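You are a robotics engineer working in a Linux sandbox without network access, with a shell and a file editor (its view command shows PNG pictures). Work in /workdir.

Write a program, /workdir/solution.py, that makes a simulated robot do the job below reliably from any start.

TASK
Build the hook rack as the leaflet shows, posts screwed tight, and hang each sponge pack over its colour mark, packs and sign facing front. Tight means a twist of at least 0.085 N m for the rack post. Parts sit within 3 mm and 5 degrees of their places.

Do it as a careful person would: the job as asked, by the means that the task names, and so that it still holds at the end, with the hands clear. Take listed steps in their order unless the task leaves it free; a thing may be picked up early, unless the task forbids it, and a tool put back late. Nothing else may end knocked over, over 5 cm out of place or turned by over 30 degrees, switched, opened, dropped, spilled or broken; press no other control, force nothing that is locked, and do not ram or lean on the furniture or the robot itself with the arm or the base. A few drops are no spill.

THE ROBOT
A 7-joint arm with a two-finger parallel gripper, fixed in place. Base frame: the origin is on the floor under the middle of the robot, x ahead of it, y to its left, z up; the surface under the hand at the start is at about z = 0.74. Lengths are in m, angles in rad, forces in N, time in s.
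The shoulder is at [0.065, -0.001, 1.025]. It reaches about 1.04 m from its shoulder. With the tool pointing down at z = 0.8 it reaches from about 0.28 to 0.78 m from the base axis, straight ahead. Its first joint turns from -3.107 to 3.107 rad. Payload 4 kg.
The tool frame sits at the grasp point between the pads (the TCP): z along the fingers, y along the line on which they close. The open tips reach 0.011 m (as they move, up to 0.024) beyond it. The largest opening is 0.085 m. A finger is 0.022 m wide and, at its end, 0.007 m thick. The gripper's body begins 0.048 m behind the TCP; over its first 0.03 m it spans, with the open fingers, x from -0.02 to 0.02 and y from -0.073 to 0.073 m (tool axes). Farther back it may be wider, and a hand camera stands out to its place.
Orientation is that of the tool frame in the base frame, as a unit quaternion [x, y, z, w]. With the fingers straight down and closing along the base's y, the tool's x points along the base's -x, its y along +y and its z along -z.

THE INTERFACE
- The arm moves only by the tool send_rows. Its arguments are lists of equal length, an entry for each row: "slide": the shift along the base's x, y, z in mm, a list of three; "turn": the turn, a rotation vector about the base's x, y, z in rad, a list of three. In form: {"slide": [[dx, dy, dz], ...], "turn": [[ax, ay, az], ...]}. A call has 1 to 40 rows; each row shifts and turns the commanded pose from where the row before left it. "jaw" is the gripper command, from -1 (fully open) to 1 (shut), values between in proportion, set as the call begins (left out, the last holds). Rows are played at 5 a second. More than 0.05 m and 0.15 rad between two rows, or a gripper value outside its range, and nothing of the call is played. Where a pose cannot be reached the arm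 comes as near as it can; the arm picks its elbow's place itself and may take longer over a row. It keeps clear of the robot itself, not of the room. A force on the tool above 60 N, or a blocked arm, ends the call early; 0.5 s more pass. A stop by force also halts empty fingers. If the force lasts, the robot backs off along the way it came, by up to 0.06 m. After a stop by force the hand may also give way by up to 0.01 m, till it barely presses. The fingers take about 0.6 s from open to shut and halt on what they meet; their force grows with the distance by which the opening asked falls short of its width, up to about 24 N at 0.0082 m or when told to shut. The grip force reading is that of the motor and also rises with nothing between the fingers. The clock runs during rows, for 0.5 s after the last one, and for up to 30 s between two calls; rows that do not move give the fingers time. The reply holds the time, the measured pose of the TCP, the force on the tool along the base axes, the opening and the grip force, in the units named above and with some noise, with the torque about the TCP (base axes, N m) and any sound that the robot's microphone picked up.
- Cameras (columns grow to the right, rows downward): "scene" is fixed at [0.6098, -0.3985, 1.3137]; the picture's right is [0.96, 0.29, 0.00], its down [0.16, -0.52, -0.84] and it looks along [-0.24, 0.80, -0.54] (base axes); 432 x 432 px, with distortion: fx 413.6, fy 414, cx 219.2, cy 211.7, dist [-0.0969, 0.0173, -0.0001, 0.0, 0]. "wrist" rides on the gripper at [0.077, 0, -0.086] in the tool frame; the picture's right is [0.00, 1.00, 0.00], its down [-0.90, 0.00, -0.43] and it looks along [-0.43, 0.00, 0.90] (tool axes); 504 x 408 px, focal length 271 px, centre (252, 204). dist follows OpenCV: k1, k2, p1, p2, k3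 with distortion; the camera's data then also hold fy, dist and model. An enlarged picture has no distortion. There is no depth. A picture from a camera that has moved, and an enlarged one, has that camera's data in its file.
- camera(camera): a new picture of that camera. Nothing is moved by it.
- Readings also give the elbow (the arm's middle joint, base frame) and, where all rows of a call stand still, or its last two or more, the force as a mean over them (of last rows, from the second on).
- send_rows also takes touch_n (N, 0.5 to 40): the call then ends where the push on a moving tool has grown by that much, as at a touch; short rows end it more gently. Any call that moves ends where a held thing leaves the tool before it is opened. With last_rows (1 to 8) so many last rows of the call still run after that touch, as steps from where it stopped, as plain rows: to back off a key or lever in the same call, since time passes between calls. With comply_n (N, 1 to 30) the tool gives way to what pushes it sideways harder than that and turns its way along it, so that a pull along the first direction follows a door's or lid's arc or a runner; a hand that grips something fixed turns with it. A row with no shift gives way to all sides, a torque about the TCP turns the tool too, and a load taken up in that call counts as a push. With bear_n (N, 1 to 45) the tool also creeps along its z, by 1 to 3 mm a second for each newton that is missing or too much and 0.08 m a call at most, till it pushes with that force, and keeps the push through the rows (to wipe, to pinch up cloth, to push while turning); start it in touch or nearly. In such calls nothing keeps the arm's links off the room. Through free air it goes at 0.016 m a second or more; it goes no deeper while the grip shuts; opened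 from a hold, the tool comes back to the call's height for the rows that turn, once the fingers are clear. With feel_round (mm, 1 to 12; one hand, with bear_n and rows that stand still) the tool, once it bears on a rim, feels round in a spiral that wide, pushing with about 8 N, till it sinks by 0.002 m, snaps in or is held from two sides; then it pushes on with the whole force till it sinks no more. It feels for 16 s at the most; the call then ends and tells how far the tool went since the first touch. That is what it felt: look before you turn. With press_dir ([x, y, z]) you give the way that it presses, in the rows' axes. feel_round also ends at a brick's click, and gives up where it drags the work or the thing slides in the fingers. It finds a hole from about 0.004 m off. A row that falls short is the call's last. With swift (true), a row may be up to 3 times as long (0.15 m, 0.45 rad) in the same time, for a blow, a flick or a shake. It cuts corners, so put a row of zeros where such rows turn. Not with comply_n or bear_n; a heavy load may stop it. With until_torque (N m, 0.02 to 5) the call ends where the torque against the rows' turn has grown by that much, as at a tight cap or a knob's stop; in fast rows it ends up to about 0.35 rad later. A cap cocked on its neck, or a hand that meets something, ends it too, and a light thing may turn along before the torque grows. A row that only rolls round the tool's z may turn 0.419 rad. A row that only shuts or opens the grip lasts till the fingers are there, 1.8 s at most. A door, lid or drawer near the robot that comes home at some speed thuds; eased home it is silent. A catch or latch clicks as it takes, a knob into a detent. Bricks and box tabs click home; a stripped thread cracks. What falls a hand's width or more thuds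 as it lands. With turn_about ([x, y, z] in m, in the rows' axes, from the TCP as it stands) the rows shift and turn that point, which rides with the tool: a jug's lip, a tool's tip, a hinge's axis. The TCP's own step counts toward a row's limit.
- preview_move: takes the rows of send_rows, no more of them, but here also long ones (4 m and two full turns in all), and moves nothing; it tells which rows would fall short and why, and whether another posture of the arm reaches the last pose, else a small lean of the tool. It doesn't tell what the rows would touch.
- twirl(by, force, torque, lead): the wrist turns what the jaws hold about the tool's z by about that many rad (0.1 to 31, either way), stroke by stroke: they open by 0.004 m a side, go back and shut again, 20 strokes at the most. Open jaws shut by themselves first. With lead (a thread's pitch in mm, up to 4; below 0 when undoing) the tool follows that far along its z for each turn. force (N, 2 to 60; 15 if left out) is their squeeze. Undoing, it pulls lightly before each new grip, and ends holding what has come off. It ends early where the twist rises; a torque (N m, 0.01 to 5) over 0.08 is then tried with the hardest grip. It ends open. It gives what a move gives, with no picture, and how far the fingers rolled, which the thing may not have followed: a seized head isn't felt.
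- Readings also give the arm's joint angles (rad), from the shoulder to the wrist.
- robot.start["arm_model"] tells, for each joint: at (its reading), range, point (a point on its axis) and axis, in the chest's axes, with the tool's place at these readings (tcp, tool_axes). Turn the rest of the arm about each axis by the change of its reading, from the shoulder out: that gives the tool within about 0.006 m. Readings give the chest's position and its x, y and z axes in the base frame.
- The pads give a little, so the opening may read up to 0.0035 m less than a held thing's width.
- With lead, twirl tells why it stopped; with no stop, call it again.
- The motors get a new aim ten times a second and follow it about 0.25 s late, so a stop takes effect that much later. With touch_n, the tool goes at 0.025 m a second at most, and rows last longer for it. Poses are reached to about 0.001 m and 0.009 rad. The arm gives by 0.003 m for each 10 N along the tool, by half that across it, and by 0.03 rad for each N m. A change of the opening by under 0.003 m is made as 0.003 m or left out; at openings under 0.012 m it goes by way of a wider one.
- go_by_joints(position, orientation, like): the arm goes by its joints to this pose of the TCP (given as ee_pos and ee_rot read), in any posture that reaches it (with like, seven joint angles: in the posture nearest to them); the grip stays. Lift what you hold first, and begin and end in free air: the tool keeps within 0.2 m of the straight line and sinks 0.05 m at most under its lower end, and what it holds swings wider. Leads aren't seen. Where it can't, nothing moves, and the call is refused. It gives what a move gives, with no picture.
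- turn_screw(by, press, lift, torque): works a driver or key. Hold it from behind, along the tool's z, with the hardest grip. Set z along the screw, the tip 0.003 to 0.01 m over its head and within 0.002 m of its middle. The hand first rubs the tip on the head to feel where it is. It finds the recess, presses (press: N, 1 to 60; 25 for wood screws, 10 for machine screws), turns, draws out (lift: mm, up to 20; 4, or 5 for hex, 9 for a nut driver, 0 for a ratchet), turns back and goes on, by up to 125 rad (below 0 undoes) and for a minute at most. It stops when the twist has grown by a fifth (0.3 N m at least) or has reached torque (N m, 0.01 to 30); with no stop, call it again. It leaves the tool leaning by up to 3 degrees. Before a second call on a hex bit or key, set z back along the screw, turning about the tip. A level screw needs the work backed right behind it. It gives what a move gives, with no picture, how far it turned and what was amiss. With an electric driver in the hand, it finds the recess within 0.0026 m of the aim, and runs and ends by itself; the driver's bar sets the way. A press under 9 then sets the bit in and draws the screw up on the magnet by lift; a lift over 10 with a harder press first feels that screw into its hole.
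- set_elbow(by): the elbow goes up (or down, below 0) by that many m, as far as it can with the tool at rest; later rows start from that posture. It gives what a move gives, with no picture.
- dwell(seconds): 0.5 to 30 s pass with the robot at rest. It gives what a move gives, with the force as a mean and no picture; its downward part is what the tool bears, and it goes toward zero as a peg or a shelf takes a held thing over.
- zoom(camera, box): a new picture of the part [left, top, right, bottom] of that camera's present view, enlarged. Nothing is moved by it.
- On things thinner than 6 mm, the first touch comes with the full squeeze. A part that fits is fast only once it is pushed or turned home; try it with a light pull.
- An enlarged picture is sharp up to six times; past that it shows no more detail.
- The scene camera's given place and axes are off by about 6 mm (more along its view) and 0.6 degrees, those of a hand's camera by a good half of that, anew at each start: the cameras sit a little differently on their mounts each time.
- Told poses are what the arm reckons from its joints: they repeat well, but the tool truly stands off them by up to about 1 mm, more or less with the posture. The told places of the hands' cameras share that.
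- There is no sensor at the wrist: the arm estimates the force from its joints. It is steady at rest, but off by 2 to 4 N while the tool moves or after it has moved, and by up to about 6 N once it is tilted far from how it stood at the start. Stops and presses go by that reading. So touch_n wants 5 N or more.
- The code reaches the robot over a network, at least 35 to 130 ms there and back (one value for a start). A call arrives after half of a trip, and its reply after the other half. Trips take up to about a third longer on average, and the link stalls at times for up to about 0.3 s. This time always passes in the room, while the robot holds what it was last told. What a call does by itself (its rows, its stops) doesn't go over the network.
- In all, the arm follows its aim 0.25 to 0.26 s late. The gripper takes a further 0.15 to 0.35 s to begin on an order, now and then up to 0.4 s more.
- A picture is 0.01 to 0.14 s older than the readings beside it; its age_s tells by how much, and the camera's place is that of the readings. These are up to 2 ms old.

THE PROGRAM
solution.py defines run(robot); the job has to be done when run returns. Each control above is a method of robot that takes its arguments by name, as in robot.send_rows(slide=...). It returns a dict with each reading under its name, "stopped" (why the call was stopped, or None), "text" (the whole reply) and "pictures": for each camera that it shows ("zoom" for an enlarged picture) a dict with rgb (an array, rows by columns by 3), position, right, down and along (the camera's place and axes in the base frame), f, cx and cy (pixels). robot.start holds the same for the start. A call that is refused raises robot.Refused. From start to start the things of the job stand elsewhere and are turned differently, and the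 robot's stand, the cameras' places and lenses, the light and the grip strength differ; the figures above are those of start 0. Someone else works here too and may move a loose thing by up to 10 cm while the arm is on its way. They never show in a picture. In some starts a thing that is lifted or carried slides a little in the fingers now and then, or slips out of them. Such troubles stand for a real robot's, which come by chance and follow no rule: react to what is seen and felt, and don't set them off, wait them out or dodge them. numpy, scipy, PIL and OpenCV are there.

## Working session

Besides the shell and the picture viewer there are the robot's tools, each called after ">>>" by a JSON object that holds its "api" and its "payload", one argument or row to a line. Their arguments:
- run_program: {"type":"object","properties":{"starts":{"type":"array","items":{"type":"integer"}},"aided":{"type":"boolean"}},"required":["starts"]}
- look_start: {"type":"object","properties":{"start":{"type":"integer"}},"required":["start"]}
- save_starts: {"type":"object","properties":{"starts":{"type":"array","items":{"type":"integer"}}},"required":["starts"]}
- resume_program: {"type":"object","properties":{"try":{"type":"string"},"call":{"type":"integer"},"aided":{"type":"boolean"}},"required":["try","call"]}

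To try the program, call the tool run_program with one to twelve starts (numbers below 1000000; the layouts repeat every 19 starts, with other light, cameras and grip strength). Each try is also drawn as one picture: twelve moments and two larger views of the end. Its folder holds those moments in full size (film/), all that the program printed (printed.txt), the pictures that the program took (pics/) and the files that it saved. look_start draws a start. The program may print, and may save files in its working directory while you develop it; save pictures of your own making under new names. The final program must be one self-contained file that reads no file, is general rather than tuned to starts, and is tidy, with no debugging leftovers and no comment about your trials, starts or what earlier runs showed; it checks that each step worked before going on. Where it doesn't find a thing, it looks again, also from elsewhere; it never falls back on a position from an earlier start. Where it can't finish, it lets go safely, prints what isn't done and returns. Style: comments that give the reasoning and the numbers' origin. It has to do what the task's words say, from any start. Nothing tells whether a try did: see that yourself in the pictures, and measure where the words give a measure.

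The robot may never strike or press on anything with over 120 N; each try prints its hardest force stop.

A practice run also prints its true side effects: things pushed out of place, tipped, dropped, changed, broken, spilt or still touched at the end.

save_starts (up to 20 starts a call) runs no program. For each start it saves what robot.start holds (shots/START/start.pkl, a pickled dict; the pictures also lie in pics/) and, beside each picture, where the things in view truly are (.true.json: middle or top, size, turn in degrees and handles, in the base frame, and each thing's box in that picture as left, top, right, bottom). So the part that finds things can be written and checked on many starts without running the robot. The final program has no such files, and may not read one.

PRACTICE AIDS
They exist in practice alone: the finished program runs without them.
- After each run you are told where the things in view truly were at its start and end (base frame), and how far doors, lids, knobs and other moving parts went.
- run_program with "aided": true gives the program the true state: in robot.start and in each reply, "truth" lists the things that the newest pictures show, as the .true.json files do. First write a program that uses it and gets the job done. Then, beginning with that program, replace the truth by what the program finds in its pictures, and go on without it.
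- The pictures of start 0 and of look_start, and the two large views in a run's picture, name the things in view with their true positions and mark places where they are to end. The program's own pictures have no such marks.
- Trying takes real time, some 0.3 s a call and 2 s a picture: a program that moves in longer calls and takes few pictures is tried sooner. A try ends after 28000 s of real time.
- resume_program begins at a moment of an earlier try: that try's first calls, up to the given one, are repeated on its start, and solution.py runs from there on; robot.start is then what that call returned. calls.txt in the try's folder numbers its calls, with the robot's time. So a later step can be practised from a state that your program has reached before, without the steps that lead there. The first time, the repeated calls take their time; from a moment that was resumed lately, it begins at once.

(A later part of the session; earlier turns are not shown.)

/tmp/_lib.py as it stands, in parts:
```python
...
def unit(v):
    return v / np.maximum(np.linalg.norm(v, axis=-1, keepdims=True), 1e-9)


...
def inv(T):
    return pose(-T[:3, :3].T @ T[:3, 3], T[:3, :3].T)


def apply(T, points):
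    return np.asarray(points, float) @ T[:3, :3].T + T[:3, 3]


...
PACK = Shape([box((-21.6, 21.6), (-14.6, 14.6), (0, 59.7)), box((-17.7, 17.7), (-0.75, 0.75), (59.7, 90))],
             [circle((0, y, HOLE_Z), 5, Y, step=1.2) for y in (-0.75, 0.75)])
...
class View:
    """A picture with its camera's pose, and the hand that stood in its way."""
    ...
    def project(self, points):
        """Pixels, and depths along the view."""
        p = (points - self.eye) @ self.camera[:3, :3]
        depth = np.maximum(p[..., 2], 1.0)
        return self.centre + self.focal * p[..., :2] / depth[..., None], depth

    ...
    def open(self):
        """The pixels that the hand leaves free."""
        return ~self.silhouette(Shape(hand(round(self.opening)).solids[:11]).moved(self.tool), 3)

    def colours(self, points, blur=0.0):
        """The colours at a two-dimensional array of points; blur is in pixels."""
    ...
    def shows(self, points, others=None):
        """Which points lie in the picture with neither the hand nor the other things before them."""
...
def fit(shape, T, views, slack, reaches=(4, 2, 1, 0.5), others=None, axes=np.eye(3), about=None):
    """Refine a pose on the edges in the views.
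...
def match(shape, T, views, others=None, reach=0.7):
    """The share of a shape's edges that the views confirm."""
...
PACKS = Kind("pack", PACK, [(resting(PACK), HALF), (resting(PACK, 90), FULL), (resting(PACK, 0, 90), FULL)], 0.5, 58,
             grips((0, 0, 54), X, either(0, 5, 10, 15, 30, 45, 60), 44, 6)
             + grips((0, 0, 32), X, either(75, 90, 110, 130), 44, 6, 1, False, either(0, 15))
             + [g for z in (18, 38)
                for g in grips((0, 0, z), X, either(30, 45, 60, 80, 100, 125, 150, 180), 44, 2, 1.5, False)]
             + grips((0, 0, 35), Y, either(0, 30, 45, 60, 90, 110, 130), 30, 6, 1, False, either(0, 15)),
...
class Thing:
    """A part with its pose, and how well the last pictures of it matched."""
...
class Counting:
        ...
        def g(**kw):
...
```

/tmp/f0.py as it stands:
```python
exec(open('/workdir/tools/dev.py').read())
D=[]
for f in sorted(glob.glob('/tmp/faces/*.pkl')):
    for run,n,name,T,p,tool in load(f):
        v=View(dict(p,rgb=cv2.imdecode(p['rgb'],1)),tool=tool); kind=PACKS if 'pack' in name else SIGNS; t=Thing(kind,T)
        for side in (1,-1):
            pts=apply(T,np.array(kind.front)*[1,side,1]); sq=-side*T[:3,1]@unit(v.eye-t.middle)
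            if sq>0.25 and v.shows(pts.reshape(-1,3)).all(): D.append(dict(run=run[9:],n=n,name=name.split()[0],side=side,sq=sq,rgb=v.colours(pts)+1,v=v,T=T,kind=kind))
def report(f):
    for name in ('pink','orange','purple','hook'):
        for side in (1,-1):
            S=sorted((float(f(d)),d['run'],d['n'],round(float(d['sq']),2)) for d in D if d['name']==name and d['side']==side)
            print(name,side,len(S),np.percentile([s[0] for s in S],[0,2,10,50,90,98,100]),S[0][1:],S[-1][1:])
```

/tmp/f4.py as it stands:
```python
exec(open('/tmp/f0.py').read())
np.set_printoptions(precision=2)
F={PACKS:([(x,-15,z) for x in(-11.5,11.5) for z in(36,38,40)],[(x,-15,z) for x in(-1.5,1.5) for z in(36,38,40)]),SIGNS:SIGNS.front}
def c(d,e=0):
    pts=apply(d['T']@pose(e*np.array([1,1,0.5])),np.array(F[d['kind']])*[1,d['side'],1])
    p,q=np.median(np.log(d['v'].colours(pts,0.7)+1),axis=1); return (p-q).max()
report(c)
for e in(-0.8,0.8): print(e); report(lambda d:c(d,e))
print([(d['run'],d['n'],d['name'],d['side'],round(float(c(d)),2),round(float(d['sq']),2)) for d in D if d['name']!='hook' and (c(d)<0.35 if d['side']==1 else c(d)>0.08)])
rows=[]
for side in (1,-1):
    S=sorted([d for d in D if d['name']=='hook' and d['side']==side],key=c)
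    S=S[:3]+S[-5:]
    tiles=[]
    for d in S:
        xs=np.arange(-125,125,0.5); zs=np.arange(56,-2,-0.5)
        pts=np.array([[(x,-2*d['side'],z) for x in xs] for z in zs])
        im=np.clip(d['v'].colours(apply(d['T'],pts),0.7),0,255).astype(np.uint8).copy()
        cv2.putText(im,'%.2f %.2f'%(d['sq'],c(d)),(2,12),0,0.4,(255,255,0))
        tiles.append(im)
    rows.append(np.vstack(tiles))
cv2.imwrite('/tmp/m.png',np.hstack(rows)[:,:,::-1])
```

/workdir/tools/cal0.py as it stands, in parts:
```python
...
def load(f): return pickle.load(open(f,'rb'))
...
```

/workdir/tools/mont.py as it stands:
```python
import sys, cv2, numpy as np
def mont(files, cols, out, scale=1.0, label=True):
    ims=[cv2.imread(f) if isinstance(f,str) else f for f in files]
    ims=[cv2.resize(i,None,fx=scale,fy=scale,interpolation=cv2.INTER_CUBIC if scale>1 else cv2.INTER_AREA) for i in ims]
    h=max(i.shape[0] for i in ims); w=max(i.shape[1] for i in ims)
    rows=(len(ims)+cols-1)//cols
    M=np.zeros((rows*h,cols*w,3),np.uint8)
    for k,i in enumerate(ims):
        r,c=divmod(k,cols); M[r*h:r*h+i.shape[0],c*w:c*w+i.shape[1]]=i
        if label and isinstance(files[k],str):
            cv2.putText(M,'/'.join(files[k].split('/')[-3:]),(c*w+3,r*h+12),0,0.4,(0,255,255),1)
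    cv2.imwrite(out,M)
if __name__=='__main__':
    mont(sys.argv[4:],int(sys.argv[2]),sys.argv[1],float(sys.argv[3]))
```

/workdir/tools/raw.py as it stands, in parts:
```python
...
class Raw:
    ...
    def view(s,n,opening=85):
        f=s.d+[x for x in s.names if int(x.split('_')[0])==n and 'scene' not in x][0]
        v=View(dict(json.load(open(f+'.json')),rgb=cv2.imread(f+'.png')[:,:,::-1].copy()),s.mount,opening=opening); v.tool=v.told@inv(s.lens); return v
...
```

View /tmp/m.png

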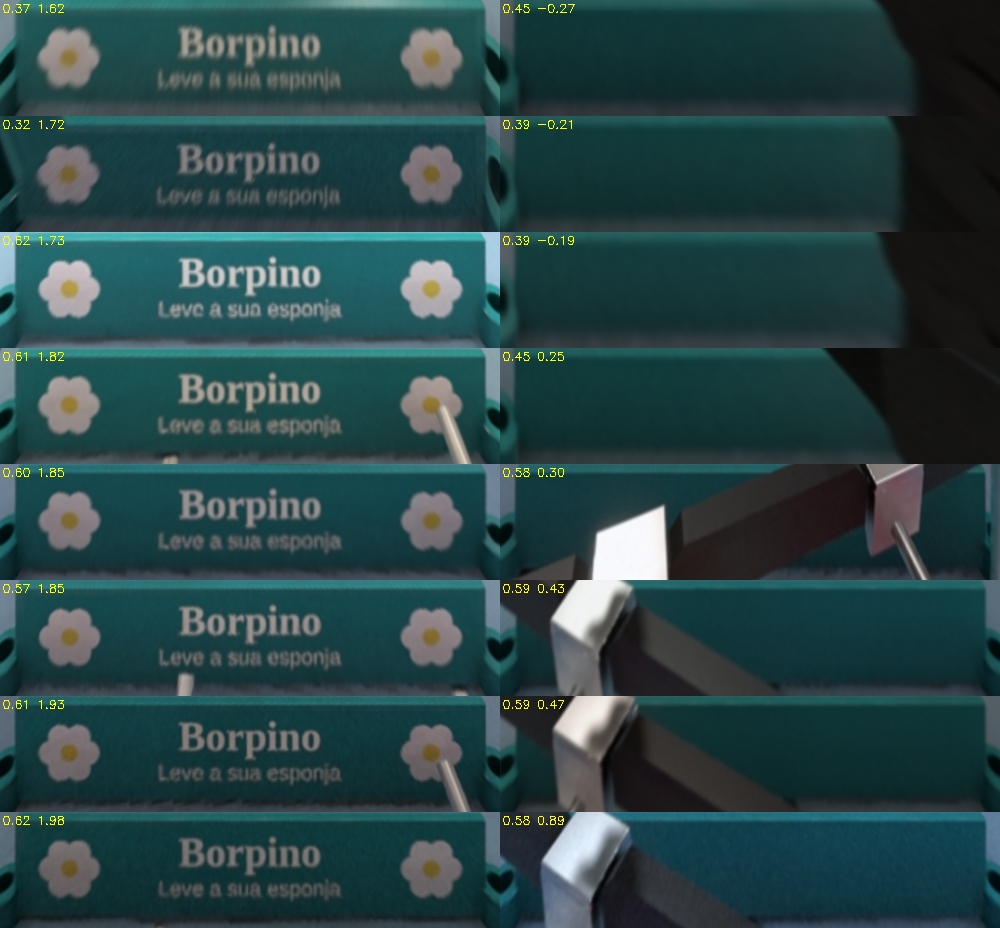

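```bash
cd /workdir && cat > /tmp/f5.py <<'E'
exec(open('/tmp/f0.py').read())
want=[('125',92),('166',361),('185',153),('144',113),('318',243),('318',409),('130',436),('140',285),('139',461),('121',295)]
tiles=[];big=[]
for w in want:
  for d in D:
    if (d['run'],d['n'])==w and d['name'] in('pink','orange'):
        xs=np.arange(-24,24,0.5); zs=np.arange(78,-2,-0.5)
        pts=np.array([[(x,-15*d['side'],z) for x in xs] for z in zs])
        im=np.clip(d['v'].colours(apply(d['T'],pts),0.7),0,255).astype(np.uint8).copy()
        cv2.putText(im,'%s %d'%w,(2,12),0,0.4,(255,255,0)); tiles.append(im)
  d=[d for d in D if (d['run'],d['n'])==w][0]
  big.append(cv2.resize(np.ascontiguousarray(d['v'].rgb),(320,259)))
t=np.hstack(tiles); b=np.vstack([np.hstack(big[:3]),np.hstack(big[3:6])])
t=cv2.resize(t,(960,int(160*960/t.shape[1])))
cv2.imwrite('/tmp/m.png',np.vstack([t,b])[:,:,::-1])
E
python3 /tmp/f5.py; grep -n "def shows" -A22 src/*.py; grep -n "def others" -A10 src/g_scene.py; grep -n "def colours" -A12 src/*.py
```

```text
src/d_vision.py:72:    def shows(self, points, others=None):
src/d_vision.py-73-        """Which points lie in the picture with neither the hand nor the other things before them."""
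src/d_vision.py-74-        seen = self.contains(points)
src/d_vision.py-75-        if self.tool is not None and seen.any():
src/d_vision.py-76-            back = inv(self.tool)
src/d_vision.py-77-            fingers = Shape(hand(round(self.opening)).solids[:12])
src/d_vision.py-78-            seen[seen] = ~fingers.hides(apply(back, points[seen]), apply(back, self.eye), 1.0)
src/d_vision.py-79-        if others is not None and seen.any():
src/d_vision.py-80-            seen[seen] = ~others.hides(points[seen], self.eye, -0.3)
src/d_vision.py-81-        return seen
src/d_vision.py-82-
src/d_vision.py-83-    def edges(self, shape, T, others=None):
src/d_vision.py-84-        """A shape's edges that show here, in the shape's own frame."""
src/d_vision.py-85-        edges = shape.edges(apply(inv(T), self.eye))
src/d_vision.py-86-        points = apply(T, edges[:, :3])
src/d_vision.py-87-        side_on = np.linalg.norm(np.cross(edges[:, 3:] @ T[:3, :3].T, unit(points - self.eye)), axis=1)
src/d_vision.py-88-        return edges[self.shows(points, others) & (side_on > 0.2)]
src/d_vision.py-89-
src/d_vision.py-90-    def seek(self, edges, T, reach):
src/d_vision.py-91-        """Look across each edge, within reach, for the picture's own edge.
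src/d_vision.py-92-
src/d_vision.py-93-        Gives the points, the directions searched, the offsets found, and their weights (0 to 1).
src/d_vision.py-94-        """
280:    def others(self, without=None):
281-        """All that may hide a thing."""
282-        return Shape([solid for shape, T in self.shapes(without) for solid in shape.moved(T).solids])
283-
284-    def obstacles(self, without=None):
285-        return np.vstack([self.clutter] + [apply(T, shape.cloud) for shape, T in self.shapes(without)])
286-
287-    def possible(self, thing):
288-        """A match that reaches well into the table or the base, or lies in the leaflet's sheet, is a false one."""
289-        points = apply(thing.pose, thing.kind.shape.cloud[::3])
290-        if np.mean(LEAFLET.distance(apply(inv(self.leaflet), points)) < 3.5) > 0.2:
src/d_vision.py:63:    def colours(self, points, blur=0.0):
src/d_vision.py-64-        """The colours at a two-dimensional array of points; blur is in pixels."""
src/d_vision.py-65-        level = int(np.clip(np.round(np.log2(max(blur, 0.1) / 0.7)), -1, 3))
src/d_vision.py-66-        if level not in self.blurs:
src/d_vision.py-67-            self.blurs[level] = cv2.GaussianBlur(self.rgb, (0, 0), 0.7 * 2.0 ** level)
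src/d_vision.py-68-        pixels = self.project(points)[0].astype(np.float32)
src/d_vision.py-69-        return np.float32(cv2.remap(self.blurs[level], pixels, None, cv2.INTER_LINEAR,
src/d_vision.py-70-                                    borderMode=cv2.BORDER_REPLICATE))
src/d_vision.py-71-
src/d_vision.py-72-    def shows(self, points, others=None):
src/d_vision.py-73-        """Which points lie in the picture with neither the hand nor the other things before them."""
src/d_vision.py-74-        seen = self.contains(points)
src/d_vision.py-75-        if self.tool is not None and seen.any():
```

View /tmp/m.png

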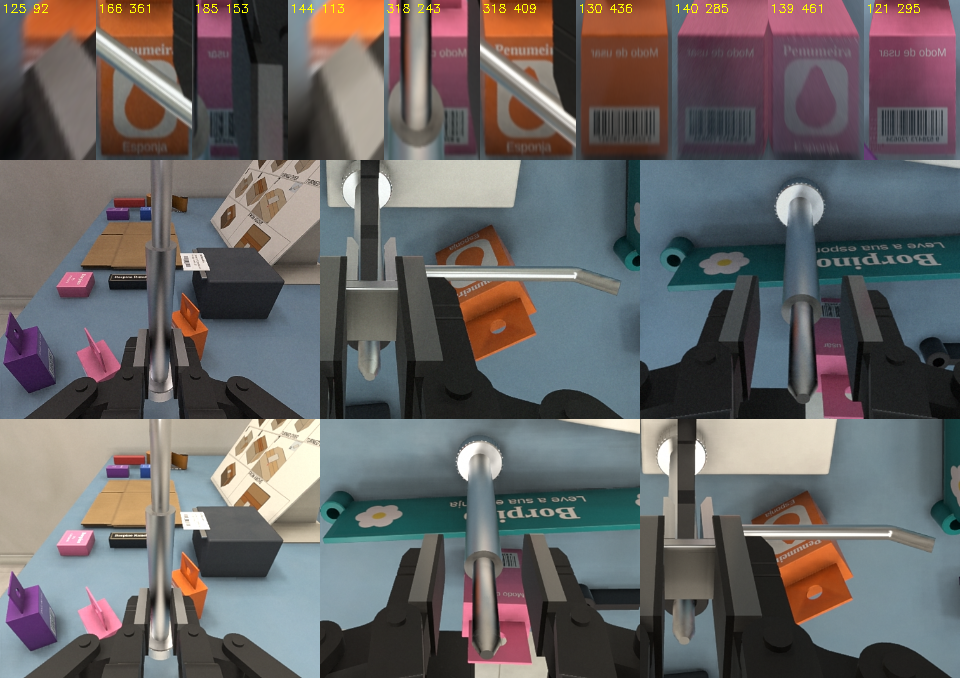

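```bash
cd /workdir && sed -n 466,607p src/h_job.py; sed -n 778,1040p src/h_job.py
```

```text
    # ------------------------------------------------------------ handling a part

    def squeeze(self):
        """The opening to ask for. A pack is a light carton: 4 mm under its width gives about 7 N."""
        return self.grip.width - 4 if self.held.kind is PACKS else 0

    def holding(self):
        return self.held is not None and self.squeeze() + 1.5 < self.arm.opening < self.grip.width + 3

    def slid(self):
        return np.linalg.norm((self.hold @ self.grip.tool)[:3, 3])

    def by_pin(self):
        """Whether a post has slid so far that the fingers have shut on its 8 mm pin."""
        return self.held.kind is POSTS and self.arm.opening < 11

    def pick(self, thing, grip, start):
        arm, kind = self.arm, thing.kind
        grip.cost += 0.5  # so that another grip gets its turn if this one keeps failing
        arm.jaws(grip.gap)
        self.reach(arm.drawn_back(start @ grip.take, kind.back))
        for back, speed in ((15, 10), (0, 4)):
            # The part may have been moved since it was last seen.
            view = arm.close_up(apply(start, kind.shape.corners))
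            others = self.scene.others(thing)
            if len(view.edges(kind.shape, start, others)) > 30:  # else the fingers hide it
                start, score = fit(kind.shape, start, [view], (1.5, 1.5, 0.2, 0.1, 0.1, 1), (2, 1, 0.5), others)
                LOG('hover', back, desc(start), round(score, 2))
                if score < 0.65 * kind.sure:
                    raise Trouble(f"the {kind.name} isn't where it was")
            self.move(start @ grip.take @ shift(z=-back), speed, touch_n=8)
        self.held, self.grip, self.hold = thing, grip, inv(grip.tool)
        arm.jaws(self.squeeze())
        LOG('closed', arm.opening, arm.reply['grasp_force'], arm.force)
        if not self.holding() or arm.opening < grip.width - 4:
            self.held = None
            arm.jaws(grip.gap)
            raise Trouble(f"the fingers didn't close on the {kind.name}")
        grip.cost -= 0.5

    def carry(self, P):
        """Lift the held part and take it to a pose.

        It may slide down on the way and would then strike things sideways, so it comes in from
        above, after another look at how it lies in the fingers.
        """
        arm, points = self.arm, self.scene.obstacles(self.held)
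        lifts = [shift(z=by) @ arm.tool for by in (30, 20, 12)]  # less if it lies under the packs
        self.move(max(lifts, key=lambda T: clearance(points, self.body(), T) > 1), 8)
        self.measure_hold()
        if self.held.kind is SIGNS and self.slid() > 18:  # of the 30 mm gripped
            raise Trouble("the sign has slid nearly out of the fingers")
        above = shift(z=self.held.kind.sag) @ P @ inv(self.hold)
        above = above if arm.strain(above) < 1.5 else arm.within_reach(above, above[:3, 3])
        if arm.strain(above) < 3 and clearance(points, self.body(), above) > 8:
            self.travel(above)
            self.measure_hold()
        self.reach(P @ inv(self.hold))

    def measure_hold(self, in_rack=False):
        """See how the part lies in the fingers now. In the rack other parts may hide it, which is no fault.

        Between flat pads it can only slide down and swivel. That matters, as one view tells little of depth.
        """
        arm, kind = self.arm, self.held.kind
        if not self.holding():
            raise Trouble(f"the {kind.name} has slipped out of the fingers")
        T = arm.tool @ self.hold
        view = arm.close_up(apply(T, kind.shape.corners))
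        pads, closing = apply(arm.tool, (0, 0, fingertip(arm.opening) - 8)), arm.tool[:3, 1]
        axes = frame(closing, 0.05 * arm.tool[:3, 2] - Z)
        count = 5 if kind.long or self.by_pin() else 3  # these can move further without falling out
        if self.by_pin():
            T = shift(z=min(0, pads[2] - 8 - apply(T, Z * SHOULDER)[2])) @ T
        guesses = [pose(slide * axes[:, 1]) @ turn(closing * swivel * DEG, pads) @ T
                   for slide in (0, 4, 8, 14, 21)[:count] for swivel in (0, -5, 5, -11, 11)[:count]]
        slack = (3 if self.by_pin() else 0.25, 3, 0.3, 0.5, 0.5, 4)
        if kind is SIGNS and self.grip.fits:
            # It is seen edge on, so how far it has slid is told by the size of its ring.
            ring = arm.close_up(apply(T, circle(near_ring(T, view.eye), 14)[:, :3]))
            T = best_fit(RIMS, guesses, [ring], (3, 20, 1, 2, 0.1, 0.1), (3, 1.5, 0.7, 0.3, 0.12), None, axes, pads)[0]
            guesses, slack = [T if in_rack else sight_through_ring(T, ring)], (0.1, 0.1, 0.3, 0.5, 0.5, 0.05)
        T, score = best_fit(kind.shape, guesses, [view], slack, (3, 1.5, 0.7, 0.4),
                            self.scene.others(self.held), axes, pads)
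        D = inv(arm.tool) @ T @ self.grip.tool  #DBG
        LOG('hold', apply(D, Z * (fingertip(arm.opening) - 8)) - Z * (fingertip(arm.opening) - 8), rotvec(D) / DEG, round(score, 2))
        if score > 0.65 * kind.sure:
            self.hold = inv(arm.tool) @ T
        elif not in_rack:
            raise Trouble(f"the {kind.name} doesn't lie in the fingers as it should")
        self.held.pose = arm.tool @ self.hold
        # A post is seen end on, so a long slide can't be measured as finely as the 10 mm stud needs.
        if kind is POSTS and not in_rack and (self.by_pin() or self.grip.fits and self.slid() > 12):
            raise Trouble("the post has slid far in the fingers, and is to be gripped afresh")
        return view

    def follow(self, route, force=7):
        """Take the held part slowly along a route, up to a touch. Gives the tool poses that it passed."""
        arm = self.arm
        tools = [arm.tool] + [P @ inv(self.hold) for P in route]
        poses = [T for a, b in zip(tools, tools[1:]) for T in glide(a, b, 3)]
        arm.play(poses, touch_n=force)
        return poses[:1 + np.argmin([np.linalg.norm((T - arm.tool)[:3, 3]) for T in poses])]

    def let_go(self):
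        arm, thing = self.arm, self.held
        thing.pose, self.held = arm.tool @ self.hold, None
        arm.jaws(self.grip.width + RELEASE)
        self.move(arm.drawn_back(arm.tool, thing.kind.back), 8)

    def set_down(self, route):
        """Lower the held part onto the table. The route's end is aimed past, as only a touch is sure."""
        self.measure_hold()
        end = shift(z=-0.5) @ route[-1]
        self.follow([route[0], end], 5)
        if (self.arm.tool @ self.hold - end)[2, 3] > 3:  # so early a touch may be the error of the force's estimate
            self.follow([end], 5)
        self.let_go()

    def park(self, thing, fitting=(), keep_free=()):
        """Move a part to a free place, for when it is in the way or no grip takes it straight to its slot.

        Best is a place from which one of the fitting grips takes it. Else it should be one from which it can
        be turned further up, with the hand off the table and within 55 degrees of upright, or at worst 78.
        """
        rests = self.rests(thing)
        turning = [[grip for grip in thing.kind.grips if any(
            angle_between(T[:3, 2], -Z) < lean * DEG and clearance(NOTHING, hand(round(grip.width + RELEASE)), T) > 0
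            for T in (shift(z=TABLE) @ rest @ grip.tool for rest in rests[:-1]))] for lean in (55, 78)]
        thing.tried.append(thing.pose)
        for strain, rest in itertools.product((0.5, 2.5), rests):
            for onward in (fitting, *turning):
                plan = onward and self.plan(thing, self.parking(thing, rest, onward, keep_free, strain), False)
                if plan:
                    grip, start, route = plan
                    self.pick(thing, grip, start)
                    self.carry(route[0])
                    thing.score = 1.0  # the first choice among its like from now on
                    self.set_down(route)
                    return True
        thing.snags += 1
        return False
            raise Trouble("the base is still too far away")

    def install(self, slot):
        scene = self.scene
        # A hook lies loose on the bar, so it may have moved since it was fitted.
        if slot.hook and not self.check(slot.hook, self.close_ups(scene.fitted[slot.hook.name])[1], 1.6):
            raise Trouble(f"the {slot.hook.name} is no longer in its place")
        for _ in range(10):
            thing = self.locate(slot)
            # A part that is on already, but not in its place, needs only the route's last step.
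            first = -2 if self.nearly_in(thing, slot) else 0
            route = self.route(slot)[first:]
            here, *way = (apply(P, thing.kind.shape.cloud[::4]) for P in [thing.pose, *route])
            if self.clear_round(np.vstack(way), 4, thing):  # another part lies in its way
                continue
            due = slot is self.undone()[0]  # else hooks have come off to get at it, and go on again first
            plan = due and self.plan(thing, [route], True)
            if plan:
                break
            # It may have to be set down better, or the hand may be hemmed in at either end.
            if self.park(thing, self.fitting_grips(thing, route)):
                if not due:
                    return
            elif not (self.uncover(thing) or self.clear_round(here, 60, thing)
                      or self.clear_round(np.vstack(way), 30, thing) or self.shove(thing)
                      or self.clear_round(here, 140, thing)):
                raise Trouble(f"there is no way to grip the {thing.kind.name}")
        else:
            raise Trouble(f"no grip takes the {thing.kind.name} to its place")
        grip, start, route = plan
        spin = inv(self.route(slot)[-1]) @ route[-1]
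        self.pick(thing, grip, start)
        if first:
            self.follow(route[:1], 14)
        else:
            self.carry(route[0])
        self.insert(slot, first, spin)
        self.let_go()
        scene.loose.remove(thing)
        thing.pose, scene.fitted[slot.name] = self.route(slot)[-1], thing
        whole, close = self.close_ups(thing, extra=slot.kind.long)  # views from along an edge don't tell its height
        scene.remeasure_rack(whole, 2)
        if not self.check(slot, close):
            raise Trouble(f"the {slot.name} isn't in its place")

    def insert(self, slot, first, spin):
        """Bring the held part from the start of its route into its slot."""
        arm = self.arm

        def short_of(P):
            if not self.holding():
                return 0.0  # it may well have dropped into its place, which the check will show
            if slot.kind.long and arm.opening > self.grip.width + 1.2:
                return np.inf  # it levers the fingers apart: a ring has run down beside its pin
            felt = np.linalg.norm((arm.tool @ offered - P)[:3, 3])
            if slot.kind is POSTS and felt < slot.slack:  # it is pushed along its length, so it can't have swung aside
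                return felt if felt > 1 else np.inf  # one that the thread hasn't stopped would fall if let go
            hold = self.hold
            self.measure_hold(in_rack=True)
            if self.hold is hold and not first:
                return np.inf  # it wasn't recognised, so it has struck something and swung far
            seen = np.linalg.norm((arm.tool @ self.hold - P)[:3, 3])
            # If the sign's far ring stands on its pin, the near one swings down as though all had slid home.
            return max(felt, seen) if slot.kind is SIGNS else seen

        for offer in slot.offers:
            view = self.measure_hold(in_rack=bool(first))
            self.scene.remeasure_rack([view, arm.picture()], 1)
            route = [P @ spin for P in self.route(slot, offer)[first:]]
            offered, passed = self.hold, self.follow(route)
            short = short_of(route[-1])
            LOG('short', round(short, 2), np.linalg.norm((arm.tool - route[-1] @ inv(self.hold))[:3, 3]).round(2), arm.force, arm.opening)
            # One that is on but rubs is pushed home, and rings always are.
            if (slot.kind.long or short > slot.slack) and short < slot.height - 15 and self.holding():
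                self.follow([shift(z=-3) @ route[-1]], PRESS)
                short = short_of(route[-1])
                LOG('pushed', round(short, 2), arm.force, arm.opening)
            if short < slot.slack and (slot.kind is not POSTS or self.screw(shift(z=short) @ route[-1])):
                return
            arm.play(passed[::-1])
        raise Trouble(f"the {slot.name} won't go on")

    def level_bar(self):
        """Right the bar, which the packs have tipped by the play of its rings, some 4 degrees.

        The fingers reach down past the sign, square the bar between their pads and draw it to the
        front. That takes up the play, so the rings lean on the pins and can't tip again.
        """
        arm, scene = self.arm, self.scene
        bar, gap = scene.fitted["bar"], 22
        points = scene.obstacles(bar)
        tool = min((bar.pose @ grip.tool for grip in LEVELLING),
                   key=lambda T: arm.strain(T) + abs(arm.posture(T)[3]) / 5
                   + 9 * (clearance(points, hand(gap), T) < 1.5))
        above = shift(z=80) @ tool  # the sign's top is 70 mm above the bar's foot
        above = arm.within_reach(above, apply(above, Z * fingertip(gap)))
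        arm.jaws(gap)
        self.reach(above)
        self.move(tool, 5, touch_n=8)
        arm.jaws(0)
        F, width = arm.force @ scene.base[:3, :3], arm.opening  #DBG
        past_square = turn(-scene.base[:3, 0] * OVERTILT, bar.pose[:3, 3])
        self.move(pose(-DRAW * scene.base[:3, 1]) @ past_square @ tool, 1.5)
        LOG('level', F.round(1), (arm.force @ scene.base[:3, :3]).round(1), width, arm.opening)
        arm.jaws(gap)
        self.move(tool, 5)
        self.move(above, 8)

    def screw(self, P):
        """Screw down the held post, which stands on its stud at that pose. Tells whether it came tight."""
        arm = self.arm
        start = arm.tool  #DBG
        if self.by_pin() or angle_between(arm.tool[:3, 2], -Z) > 2.5 * DEG:  # the hand has to turn about its axis
            arm.jaws(self.grip.gap)
            self.move(P @ self.grip.tool, 4, touch_n=8)
            self.hold = inv(self.grip.tool)
            LOG('regrip')
        # The thread has about four turns, so the second call should end it. If not, the pads slip a little early.
        for twist in (TWIST, TWIST, 0.87 * TWIST, 0.75 * TWIST):
            stopped = arm.note(self.robot.twirl(by=31, force=20, torque=twist, lead=1.25))
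            LOG("twirl", arm.reply["time_s"], round(start[2, 3] - arm.tool[2, 3], 2), arm.reply["torque"], arm.reply["text"].split("chest axes")[1][54:].replace("\n", "; "))
            if stopped:
                return True
        arm.jaws(0)
        return False

    def in_place(self, slot, views, margin):
        """Whether the views show a fitted part in its place. Gives that, and the part as measured."""
        scene, thing = self.scene, self.scene.fitted[slot.name]
        place = scene.base @ slot.place @ turn(X * HOOK_SAG * (slot.kind is HOOKS))
        others = scene.others(thing)
        fits = [thing.remeasured(views, others, closely=True)]
        if slot.kind.long:  # one ring may have missed, and stand on its pin (4 degrees) or beside it (3 degrees)
            missed = [thing.pose @ turn(angles * DEG, x * X) for x, _ in STUDS
                      for angles in (np.sign(x) * 4 * Y, 3 * Z, -3 * Z)]
            fits += [Thing(slot.kind, T).remeasured(views, others, leaning=True) for T in missed]
        now = max(fits, key=lambda found: found.score + 0.03 * (found is fits[0]))
        off = now.middle - apply(place, slot.kind.middle)
        turned = (angle_between(now.pose[:3, 2], Z) if slot.kind is POSTS
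                  else np.linalg.norm(rotvec(inv(place) @ now.pose)))
        D = inv(place) @ now.pose  #DBG
        LOG('CHECK', slot.name, off @ place[:3, :3], rotvec(D) / DEG, round(np.linalg.norm(off), 1), round(now.score, 2), self.arm.reply['time_s'])
        # A little inside the 3 mm and 5 degrees that are allowed. Heights are harder to measure from above.
        return (now.score > 0.8 * slot.kind.sure / margin and np.hypot(*off[:2]) < 2.6 * margin
                and abs(off[2]) < 3 * margin and turned < 4.4 * DEG * margin), now

    def check(self, slot, views, margin=1.0):
        """Measure a fitted part. If a second look also shows it out of place, it counts as loose again."""
        scene, thing = self.scene, self.scene.fitted[slot.name]
        hangs = slot.kind in (HOOKS, PACKS)
        # Bar and sign have been felt to sit on their pins, whose play is finer than what pictures tell.
        margin = 2.0 if slot.kind.long else max(margin, 1.2 * (slot.kind is POSTS))
        good, now = self.in_place(slot, views, margin)
        if not good:
            good, now = self.in_place(slot, self.close_ups(thing, extra=True)[1], margin)
        if hangs or not good:
            thing.pose, thing.score = now.pose, now.score
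        if not good:
            scene.loose.append(scene.fitted.pop(slot.name))
        return good

    def inspect(self):
        """Look the finished rack over, as later steps may have upset earlier ones."""
        scene = self.scene
        corners = np.vstack([thing.solid.corners for thing in scene.fitted.values()])
        views = [self.arm.close_up(corners) for _ in self.round_the_rack()]
        scene.remeasure_rack(views, 1)
        # The parts now hide each other, so they are measured less finely than when they were fitted.
        # Posts and bar hardly show at all, but what they carry vouches for them.
        upset = [slot.name for slot in SLOTS if slot.kind not in (POSTS, BARS)
                 and not self.check(slot, views, 1.25 if slot.kind is PACKS else 1.6)]
        if upset:
            if "sign" in scene.fitted:  # it may be in the way, and it goes on last again
                scene.loose.append(scene.fitted.pop("sign"))
            raise Trouble(f"no longer in place: {', '.join(upset)}")

    def finish(self):
        """Level the bar and look the rack over, until the hooks dip by clearly less than the 5 degrees allowed."""
        scene = self.scene

        def dip(hooks):
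            return np.median([np.arcsin(hook.pose[2, 1]) for hook in hooks]) / DEG

        for limit in (4.0, 4.0, 4.3, 4.5):
            self.level_bar()
            self.inspect()
            hooks = [thing for thing in scene.fitted.values() if thing.kind is HOOKS]
            if dip(hooks) > limit:  # from behind, the sign hides most of them; so each is looked at from all round
                hooks = [hook.remeasured(self.close_ups(hook, extra=True)[1], scene.others(hook), closely=True)
                         for hook in hooks]
            LOG('DIP', round(dip(hooks), 2))
            if dip(hooks) <= limit:
                return self.look_from(scene.base[:3, 3], -90, 0, 440, 22)  # this takes the hand well clear
        raise Trouble("the hooks dip too far")

    def undone(self):
        return [slot for slot in SLOTS if not self.scene or slot.name not in self.scene.fitted]

    def build(self):
        """Do the job, starting afresh from the first open step after each setback. Tells whether it is done."""
        most, last = 0, self.setbacks  # the most parts that were fitted yet, and the count of setbacks by then
        while self.setbacks < last + SETBACKS:
            try:
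                if self.setbacks:
                    self.free_hand()
                if not self.surveyed:
                    self.prepare()
                if self.scene.adrift:
                    self.find_rack()
                self.regain()
                if not self.scene.fitted and self.farthest_stud(self.scene.base) > REACH:
                    self.fetch_base()
                while self.undone():
                    SNAP(self, SLOTS.index(self.undone()[0]))
                    self.install(self.undone()[0])
                    if len(self.scene.fitted) > most:
                        most, last = len(self.scene.fitted), self.setbacks
                self.finish()
                return True
            except (Trouble, self.robot.Refused, ValueError) as trouble:  # the last: too little was seen to go by
                LOG('TROUBLE', trouble, _tb.format_exc() if isinstance(trouble, ValueError) else [f.name for f in _tb.extract_tb(trouble.__traceback__)][1:])
                print("Setback:", trouble)
                self.setbacks += 4 if isinstance(trouble, Lost) else 1
        return False

    def give_up(self):
        """Let go and lift the hand clear. If no free place is found, a part is set down right where it is."""
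        arm = self.arm
        with suppress(Trouble, self.robot.Refused, ValueError):
            self.free_hand()
        if self.holding():
            arm.move(shift(z=TABLE - arm.tool[2, 3]) @ arm.tool, 5, touch_n=5)
            arm.jaws(self.grip.width + RELEASE)
        arm.move(shift(z=max(0, HIGH - arm.tool[2, 3])) @ arm.tool, 5, touch_n=15)
```

```bash
cd /workdir && sed -i 's/return (p-q).max()/return np.ptp(p-q)/' /tmp/f4.py && sed -i '/^rows=/,$d' /tmp/f4.py && python3 /tmp/f4.py | sed -n '1,8p;27p'; cat tools/raw.py; ls -d run*start* 2>/dev/null | tail -3; ls | head -30; nproc
```

```text
pink 1 40 [0.32 0.35 0.37 0.47 0.58 0.61 0.63] ('139', 461, 0.25) ('124', 331, 0.67)
pink -1 104 [0.   0.   0.01 0.01 0.03 0.04 0.4 ] ('150', 406, 0.51) ('185', 153, 0.66)
orange 1 59 [0.01 0.04 0.56 0.79 1.09 1.36 1.37] ('166', 361, 0.63) ('318', 411, 0.66)
orange -1 77 [0.   0.   0.01 0.03 0.1  0.12 0.13] ('131', 459, 0.41) ('130', 436, 0.39)
purple 1 28 [0.3  0.31 0.38 0.57 0.72 0.79 0.81] ('135', 402, 0.3) ('153', 439, 0.52)
purple -1 98 [0.   0.   0.   0.02 0.04 0.05 0.46] ('152', 392, 0.36) ('141', 128, 0.55)
hook 1 10 [1.09 1.1  1.15 1.28 1.41 1.44 1.45] ('144', 495, 0.37) ('127', 567, 0.62)
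hook -1 55 [0.01 0.01 0.02 0.07 0.42 0.5  0.66] ('133', 447, 0.61) ('168', 457, 0.58)
[('125', 92, 'orange', 1, 0.06, 0.4), ('128', 531, 'orange', -1, 0.11, 0.5), ('129', 360, 'orange', -1, 0.12, 0.41), ('130', 436, 'orange', -1, 0.13, 0.39), ('133', 376, 'orange', -1, 0.11, 0.35), ('135', 402, 'purple', 1, 0.3, 0.3), ('147', 480, 'orange', -1, 0.1, 0.53), ('166', 361, 'orange', 1, 0.01, 0.63), ('166', 496, 'orange', -1, 0.09, 0.44), ('166', 498, 'orange', -1, 0.12, 0.55), ('139', 461, 'pink', 1, 0.32, 0.25), ('139', 504, 'orange', -1, 0.12, 0.49), ('141', 128, 'purple', -1, 0.46, 0.55), ('149', 390, 'orange', -1, 0.12, 0.38), ('185', 153, 'pink', -1, 0.4, 0.66), ('185', 432, 'orange', -1, 0.1, 0.5), ('144', 113, 'orange', 1, 0.04, 0.4), ('152', 360, 'orange', -1, 0.1, 0.33), ('154', 364, 'orange', -1, 0.09, 0.42), ('154', 399, 'purple', 1, 0.31, 0.31), ('318', 243, 'pink', -1, 0.17, 0.69), ('318', 409, 'orange', 1, 0.05, 0.62), ('318', 545, 'orange', -1, 0.08, 0.53)]
"""Pictures of a tidy run, with the camera calibrated as the program did."""
exec(open('/workdir/tools/dev.py').read())
class Raw:
    def __init__(s,run,base):
        s.d=f'/workdir/runs/{run}/pics/'; s.names=sorted((os.path.basename(f)[:-4] for f in glob.glob(s.d+'*.png')),key=lambda n:int(n.split('_')[0]))
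        j=json.load(open(s.d+'000_wrist.json')); s.mount=np.eye(4)
        s.lens=pose((77,0,-86),frame(np.array([-0.4348,0,0.9005]),np.array([-0.9005,0,-0.4348])))
        z=[n for n in s.names if 'zoom' in n][:7]; V=[s.view(int(n.split('_')[0])) for n in z]
        s.mount,s.base,sc=calibrate(V[:6],V[6],pose((*base[:2],TABLE))@turn(Z*base[2]*DEG)); print('cal',s.mount[:3,3],desc(s.base),sc)
    def view(s,n,opening=85):
        f=s.d+[x for x in s.names if int(x.split('_')[0])==n and 'scene' not in x][0]
        v=View(dict(json.load(open(f+'.json')),rgb=cv2.imread(f+'.png')[:,:,::-1].copy()),s.mount,opening=opening); v.tool=v.told@inv(s.lens); return v
    def listing(s,a,b): print(*[n.split('_')[0]+n.split('_')[1][0] for n in s.names if a<=int(n.split('_')[0])<=b])
def full_rack(base):
    job=Job.__new__(Job); job.scene=sc=Scene(base); sc.leaflet=shift(3000,0,0); job.arm=type('A',(),{'reply':{'time_s':0}})
    for sl in SLOTS: sc.fitted[sl.name]=Thing(sl.kind,base@sl.place@turn(X*HOOK_SAG*(sl.kind is HOOKS)))
    return job
cal0.npy
cal17.npy
pics
runs
shots
solution.py
src
start0
tools
view
2
```

```bash
cd /workdir && ls runs | tail -36 | tr '\n' ' '; sed -n '400,404p' runs/068*start168/calls.txt | cut -c1-250; cat runs/068*start168/pics/40*zoom.json | head -c 900
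```

```text
058_start132 058_start133 058_start134 058_start135 058_start147 058_start166 059_start134 060_start134 061_start134 062_start134 063_start136 063_start137 063_start138 063_start139 063_start140 063_start153 064_start141 064_start143 064_start145 064_start149 064_start151 064_start185 065_start151 066_start142 066_start144 066_start146 066_start148 066_start150 066_start151 067_start151 068_start152 068_start154 068_start162 068_start168 068_start189 068_start318 400 946.7 s send_rows
401 946.8 s zoom
402 948.2 s send_rows
403 951.4 s send_rows
404 954.5 s send_rows
{"position": [0.5321, 0.3674, 1.0586], "right": [0.7284, -0.6852, -0.0036], "down": [-0.6733, -0.7166, 0.1818], "along": [-0.1272, -0.1301, -0.9833], "f": 996.7, "cx": 705.9, "cy": 702.1, "age_s": 0.073}{"position": [0.4007, 0.4918, 1.0584], "right": [0.7273, -0.6863, 0.0012], "down": [-0.6751, -0.7151, 0.1813], "along": [-0.1235, -0.1327, -0.9835], "f": 945.6, "cx": -225.7, "cy": 683.5, "age_s": 0.076}
```

```bash
cd /workdir && mkdir -p /tmp/held && cat > tools/held.py <<'E'
"""Collect close-ups of held packs."""
exec(open('/workdir/tools/raw.py').read())
cv2.setNumThreads(1)
run=sys.argv[1]; s=int(run.split('start')[1])%19; tr={}
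for f in glob.glob(f'/workdir/shots/{s}/**/*.true.json',recursive=True):
    d=json.load(open(f))
    for t in (d if isinstance(d,list) else d['things']): tr[t['name']]=t
b=tr['hook rack base']; r=Raw(run,(1000*b['centre'][0],1000*b['centre'][1],b['yaw']))
out=[]; G=[g for g in PACKS.grips if g.fits]
for nm in r.names:
    n=int(nm.split('_')[0])
    if 'zoom' not in nm or n<300: continue
    v=r.view(n,41)
    def framed(g):
        P=apply(v.tool@inv(g.tool),PACK.corners); px=v.project(P)[0]
        return np.abs((px.min(0)+px.max(0))/2-[252,204]).max()+abs((np.ptp(px,axis=0)/[504,408]).max()-0.85)*200
    gs=[g for g in G if framed(g)<70]
    if not gs: continue
    gs=sorted(gs,key=lambda g:-match(PACK,v.tool@inv(g.tool),[v],None,1.5))
    T,sc=fit(PACK,v.tool@inv(gs[0].tool),[v],(1,1,1,1,1,1),(3,1.5,0.7))
    if sc>0.45: out.append((run,n,sc,T,dict(rgb=cv2.imencode('.png',v.rgb)[1],position=v.eye/1000,along=v.camera[:3,2],down=v.camera[:3,1],f=v.focal,cx=v.centre[0]+.5,cy=v.centre[1]+.5),v.tool))
pickle.dump(out,open(f'/tmp/held/{run}.pkl','wb')); print(run,len(out))
E
time (ls runs | grep -E '^(063|064|066|068)_start' | OMP_NUM_THREADS=1 timeout 500 xargs -P2 -n1 python3 tools/held.py 2>&1 | grep -v ^cal | tr '\n' ' ')
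```

```text
063_start137 12 063_start136 12 063_start138 12 063_start139 12 063_start140 11 063_start153 11 064_start141 11 064_start143 12 064_start145 11 064_start151 0 064_start149 15 064_start185 9 066_start142 12 066_start144 11 066_start146 11 066_start148 12 066_start150 11 066_start151 12 068_start152 10 068_start154 12 068_start162 9 068_start168 12 068_start189 12 068_start318 12 
real	0m29.317s
user	0m53.881s
sys	0m1.540s
```

```bash
cd /workdir && cat > /tmp/f6.py <<'E'
exec(open('/workdir/tools/dev.py').read())
np.set_printoptions(precision=2)
FR=np.array(([(x,-15,z) for x in(-11.5,11.5) for z in(36,38,40)],[(x,-15,z) for x in(-1.5,1.5) for z in(36,38,40)]))
D=[];N=0
for f in sorted(glob.glob('/tmp/held/*.pkl')):
    for run,n,sc,T,p,tool in load(f):
        v=View(dict(p,rgb=cv2.imdecode(p['rgb'],1)),tool=tool,opening=41); t=Thing(PACKS,T);N+=1
        for side in (1,-1):
            pts=apply(T,FR*[1,side,1]); sq=-side*T[:3,1]@unit(v.eye-t.middle)
            if sq>0.25 and v.shows(pts.reshape(-1,3)).all():
                a,b=np.median(np.log(v.colours(pts,0.7)+1),axis=1)
                D.append(dict(run=run[9:],n=n,side=side,sq=sq,v=v,T=T,mx=(a-b).max(),pt=np.ptp(a-b)))
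print(N,len(D),np.percentile([d['sq'] for d in D],[0,10,50,90,100]))
for k in('mx','pt'): print(k,np.histogram([d[k] for d in D],[-9,0,.05,.1,.15,.2,.25,.3,.35,.4,.5,.7,9])[0])
S=sorted(D,key=lambda d:abs(d['pt']-0.22))[:12]+sorted(D,key=lambda d:abs(d['mx']-0.22))[:12]
tiles=[]
for d in S:
    pts=np.array([[(x,-15*d['side'],z) for x in np.arange(-24,24,0.5)] for z in np.arange(78,-2,-0.5)])
    im=np.clip(d['v'].colours(apply(d['T'],pts),0.7),0,255).astype(np.uint8).copy()
    cv2.putText(im,'%.2f %.2f'%(d['mx'],d['pt']),(2,12),0,0.4,(255,255,0)); cv2.putText(im,'%.2f'%d['sq'],(2,26),0,0.4,(255,255,0)); tiles.append(im)
cv2.imwrite('/tmp/m.png',np.vstack([np.hstack(tiles[:12]),np.hstack(tiles[12:])])[:,:,::-1])
E
python3 /tmp/f6.py
```

```text
264 264 [0.41 0.49 0.57 0.59 0.7 ]
mx [ 47 113   9  10   9   8   5   3   0   5  13  42]
pt [  0 125   9   6  10   7   5   6  11  24  25  36]
```

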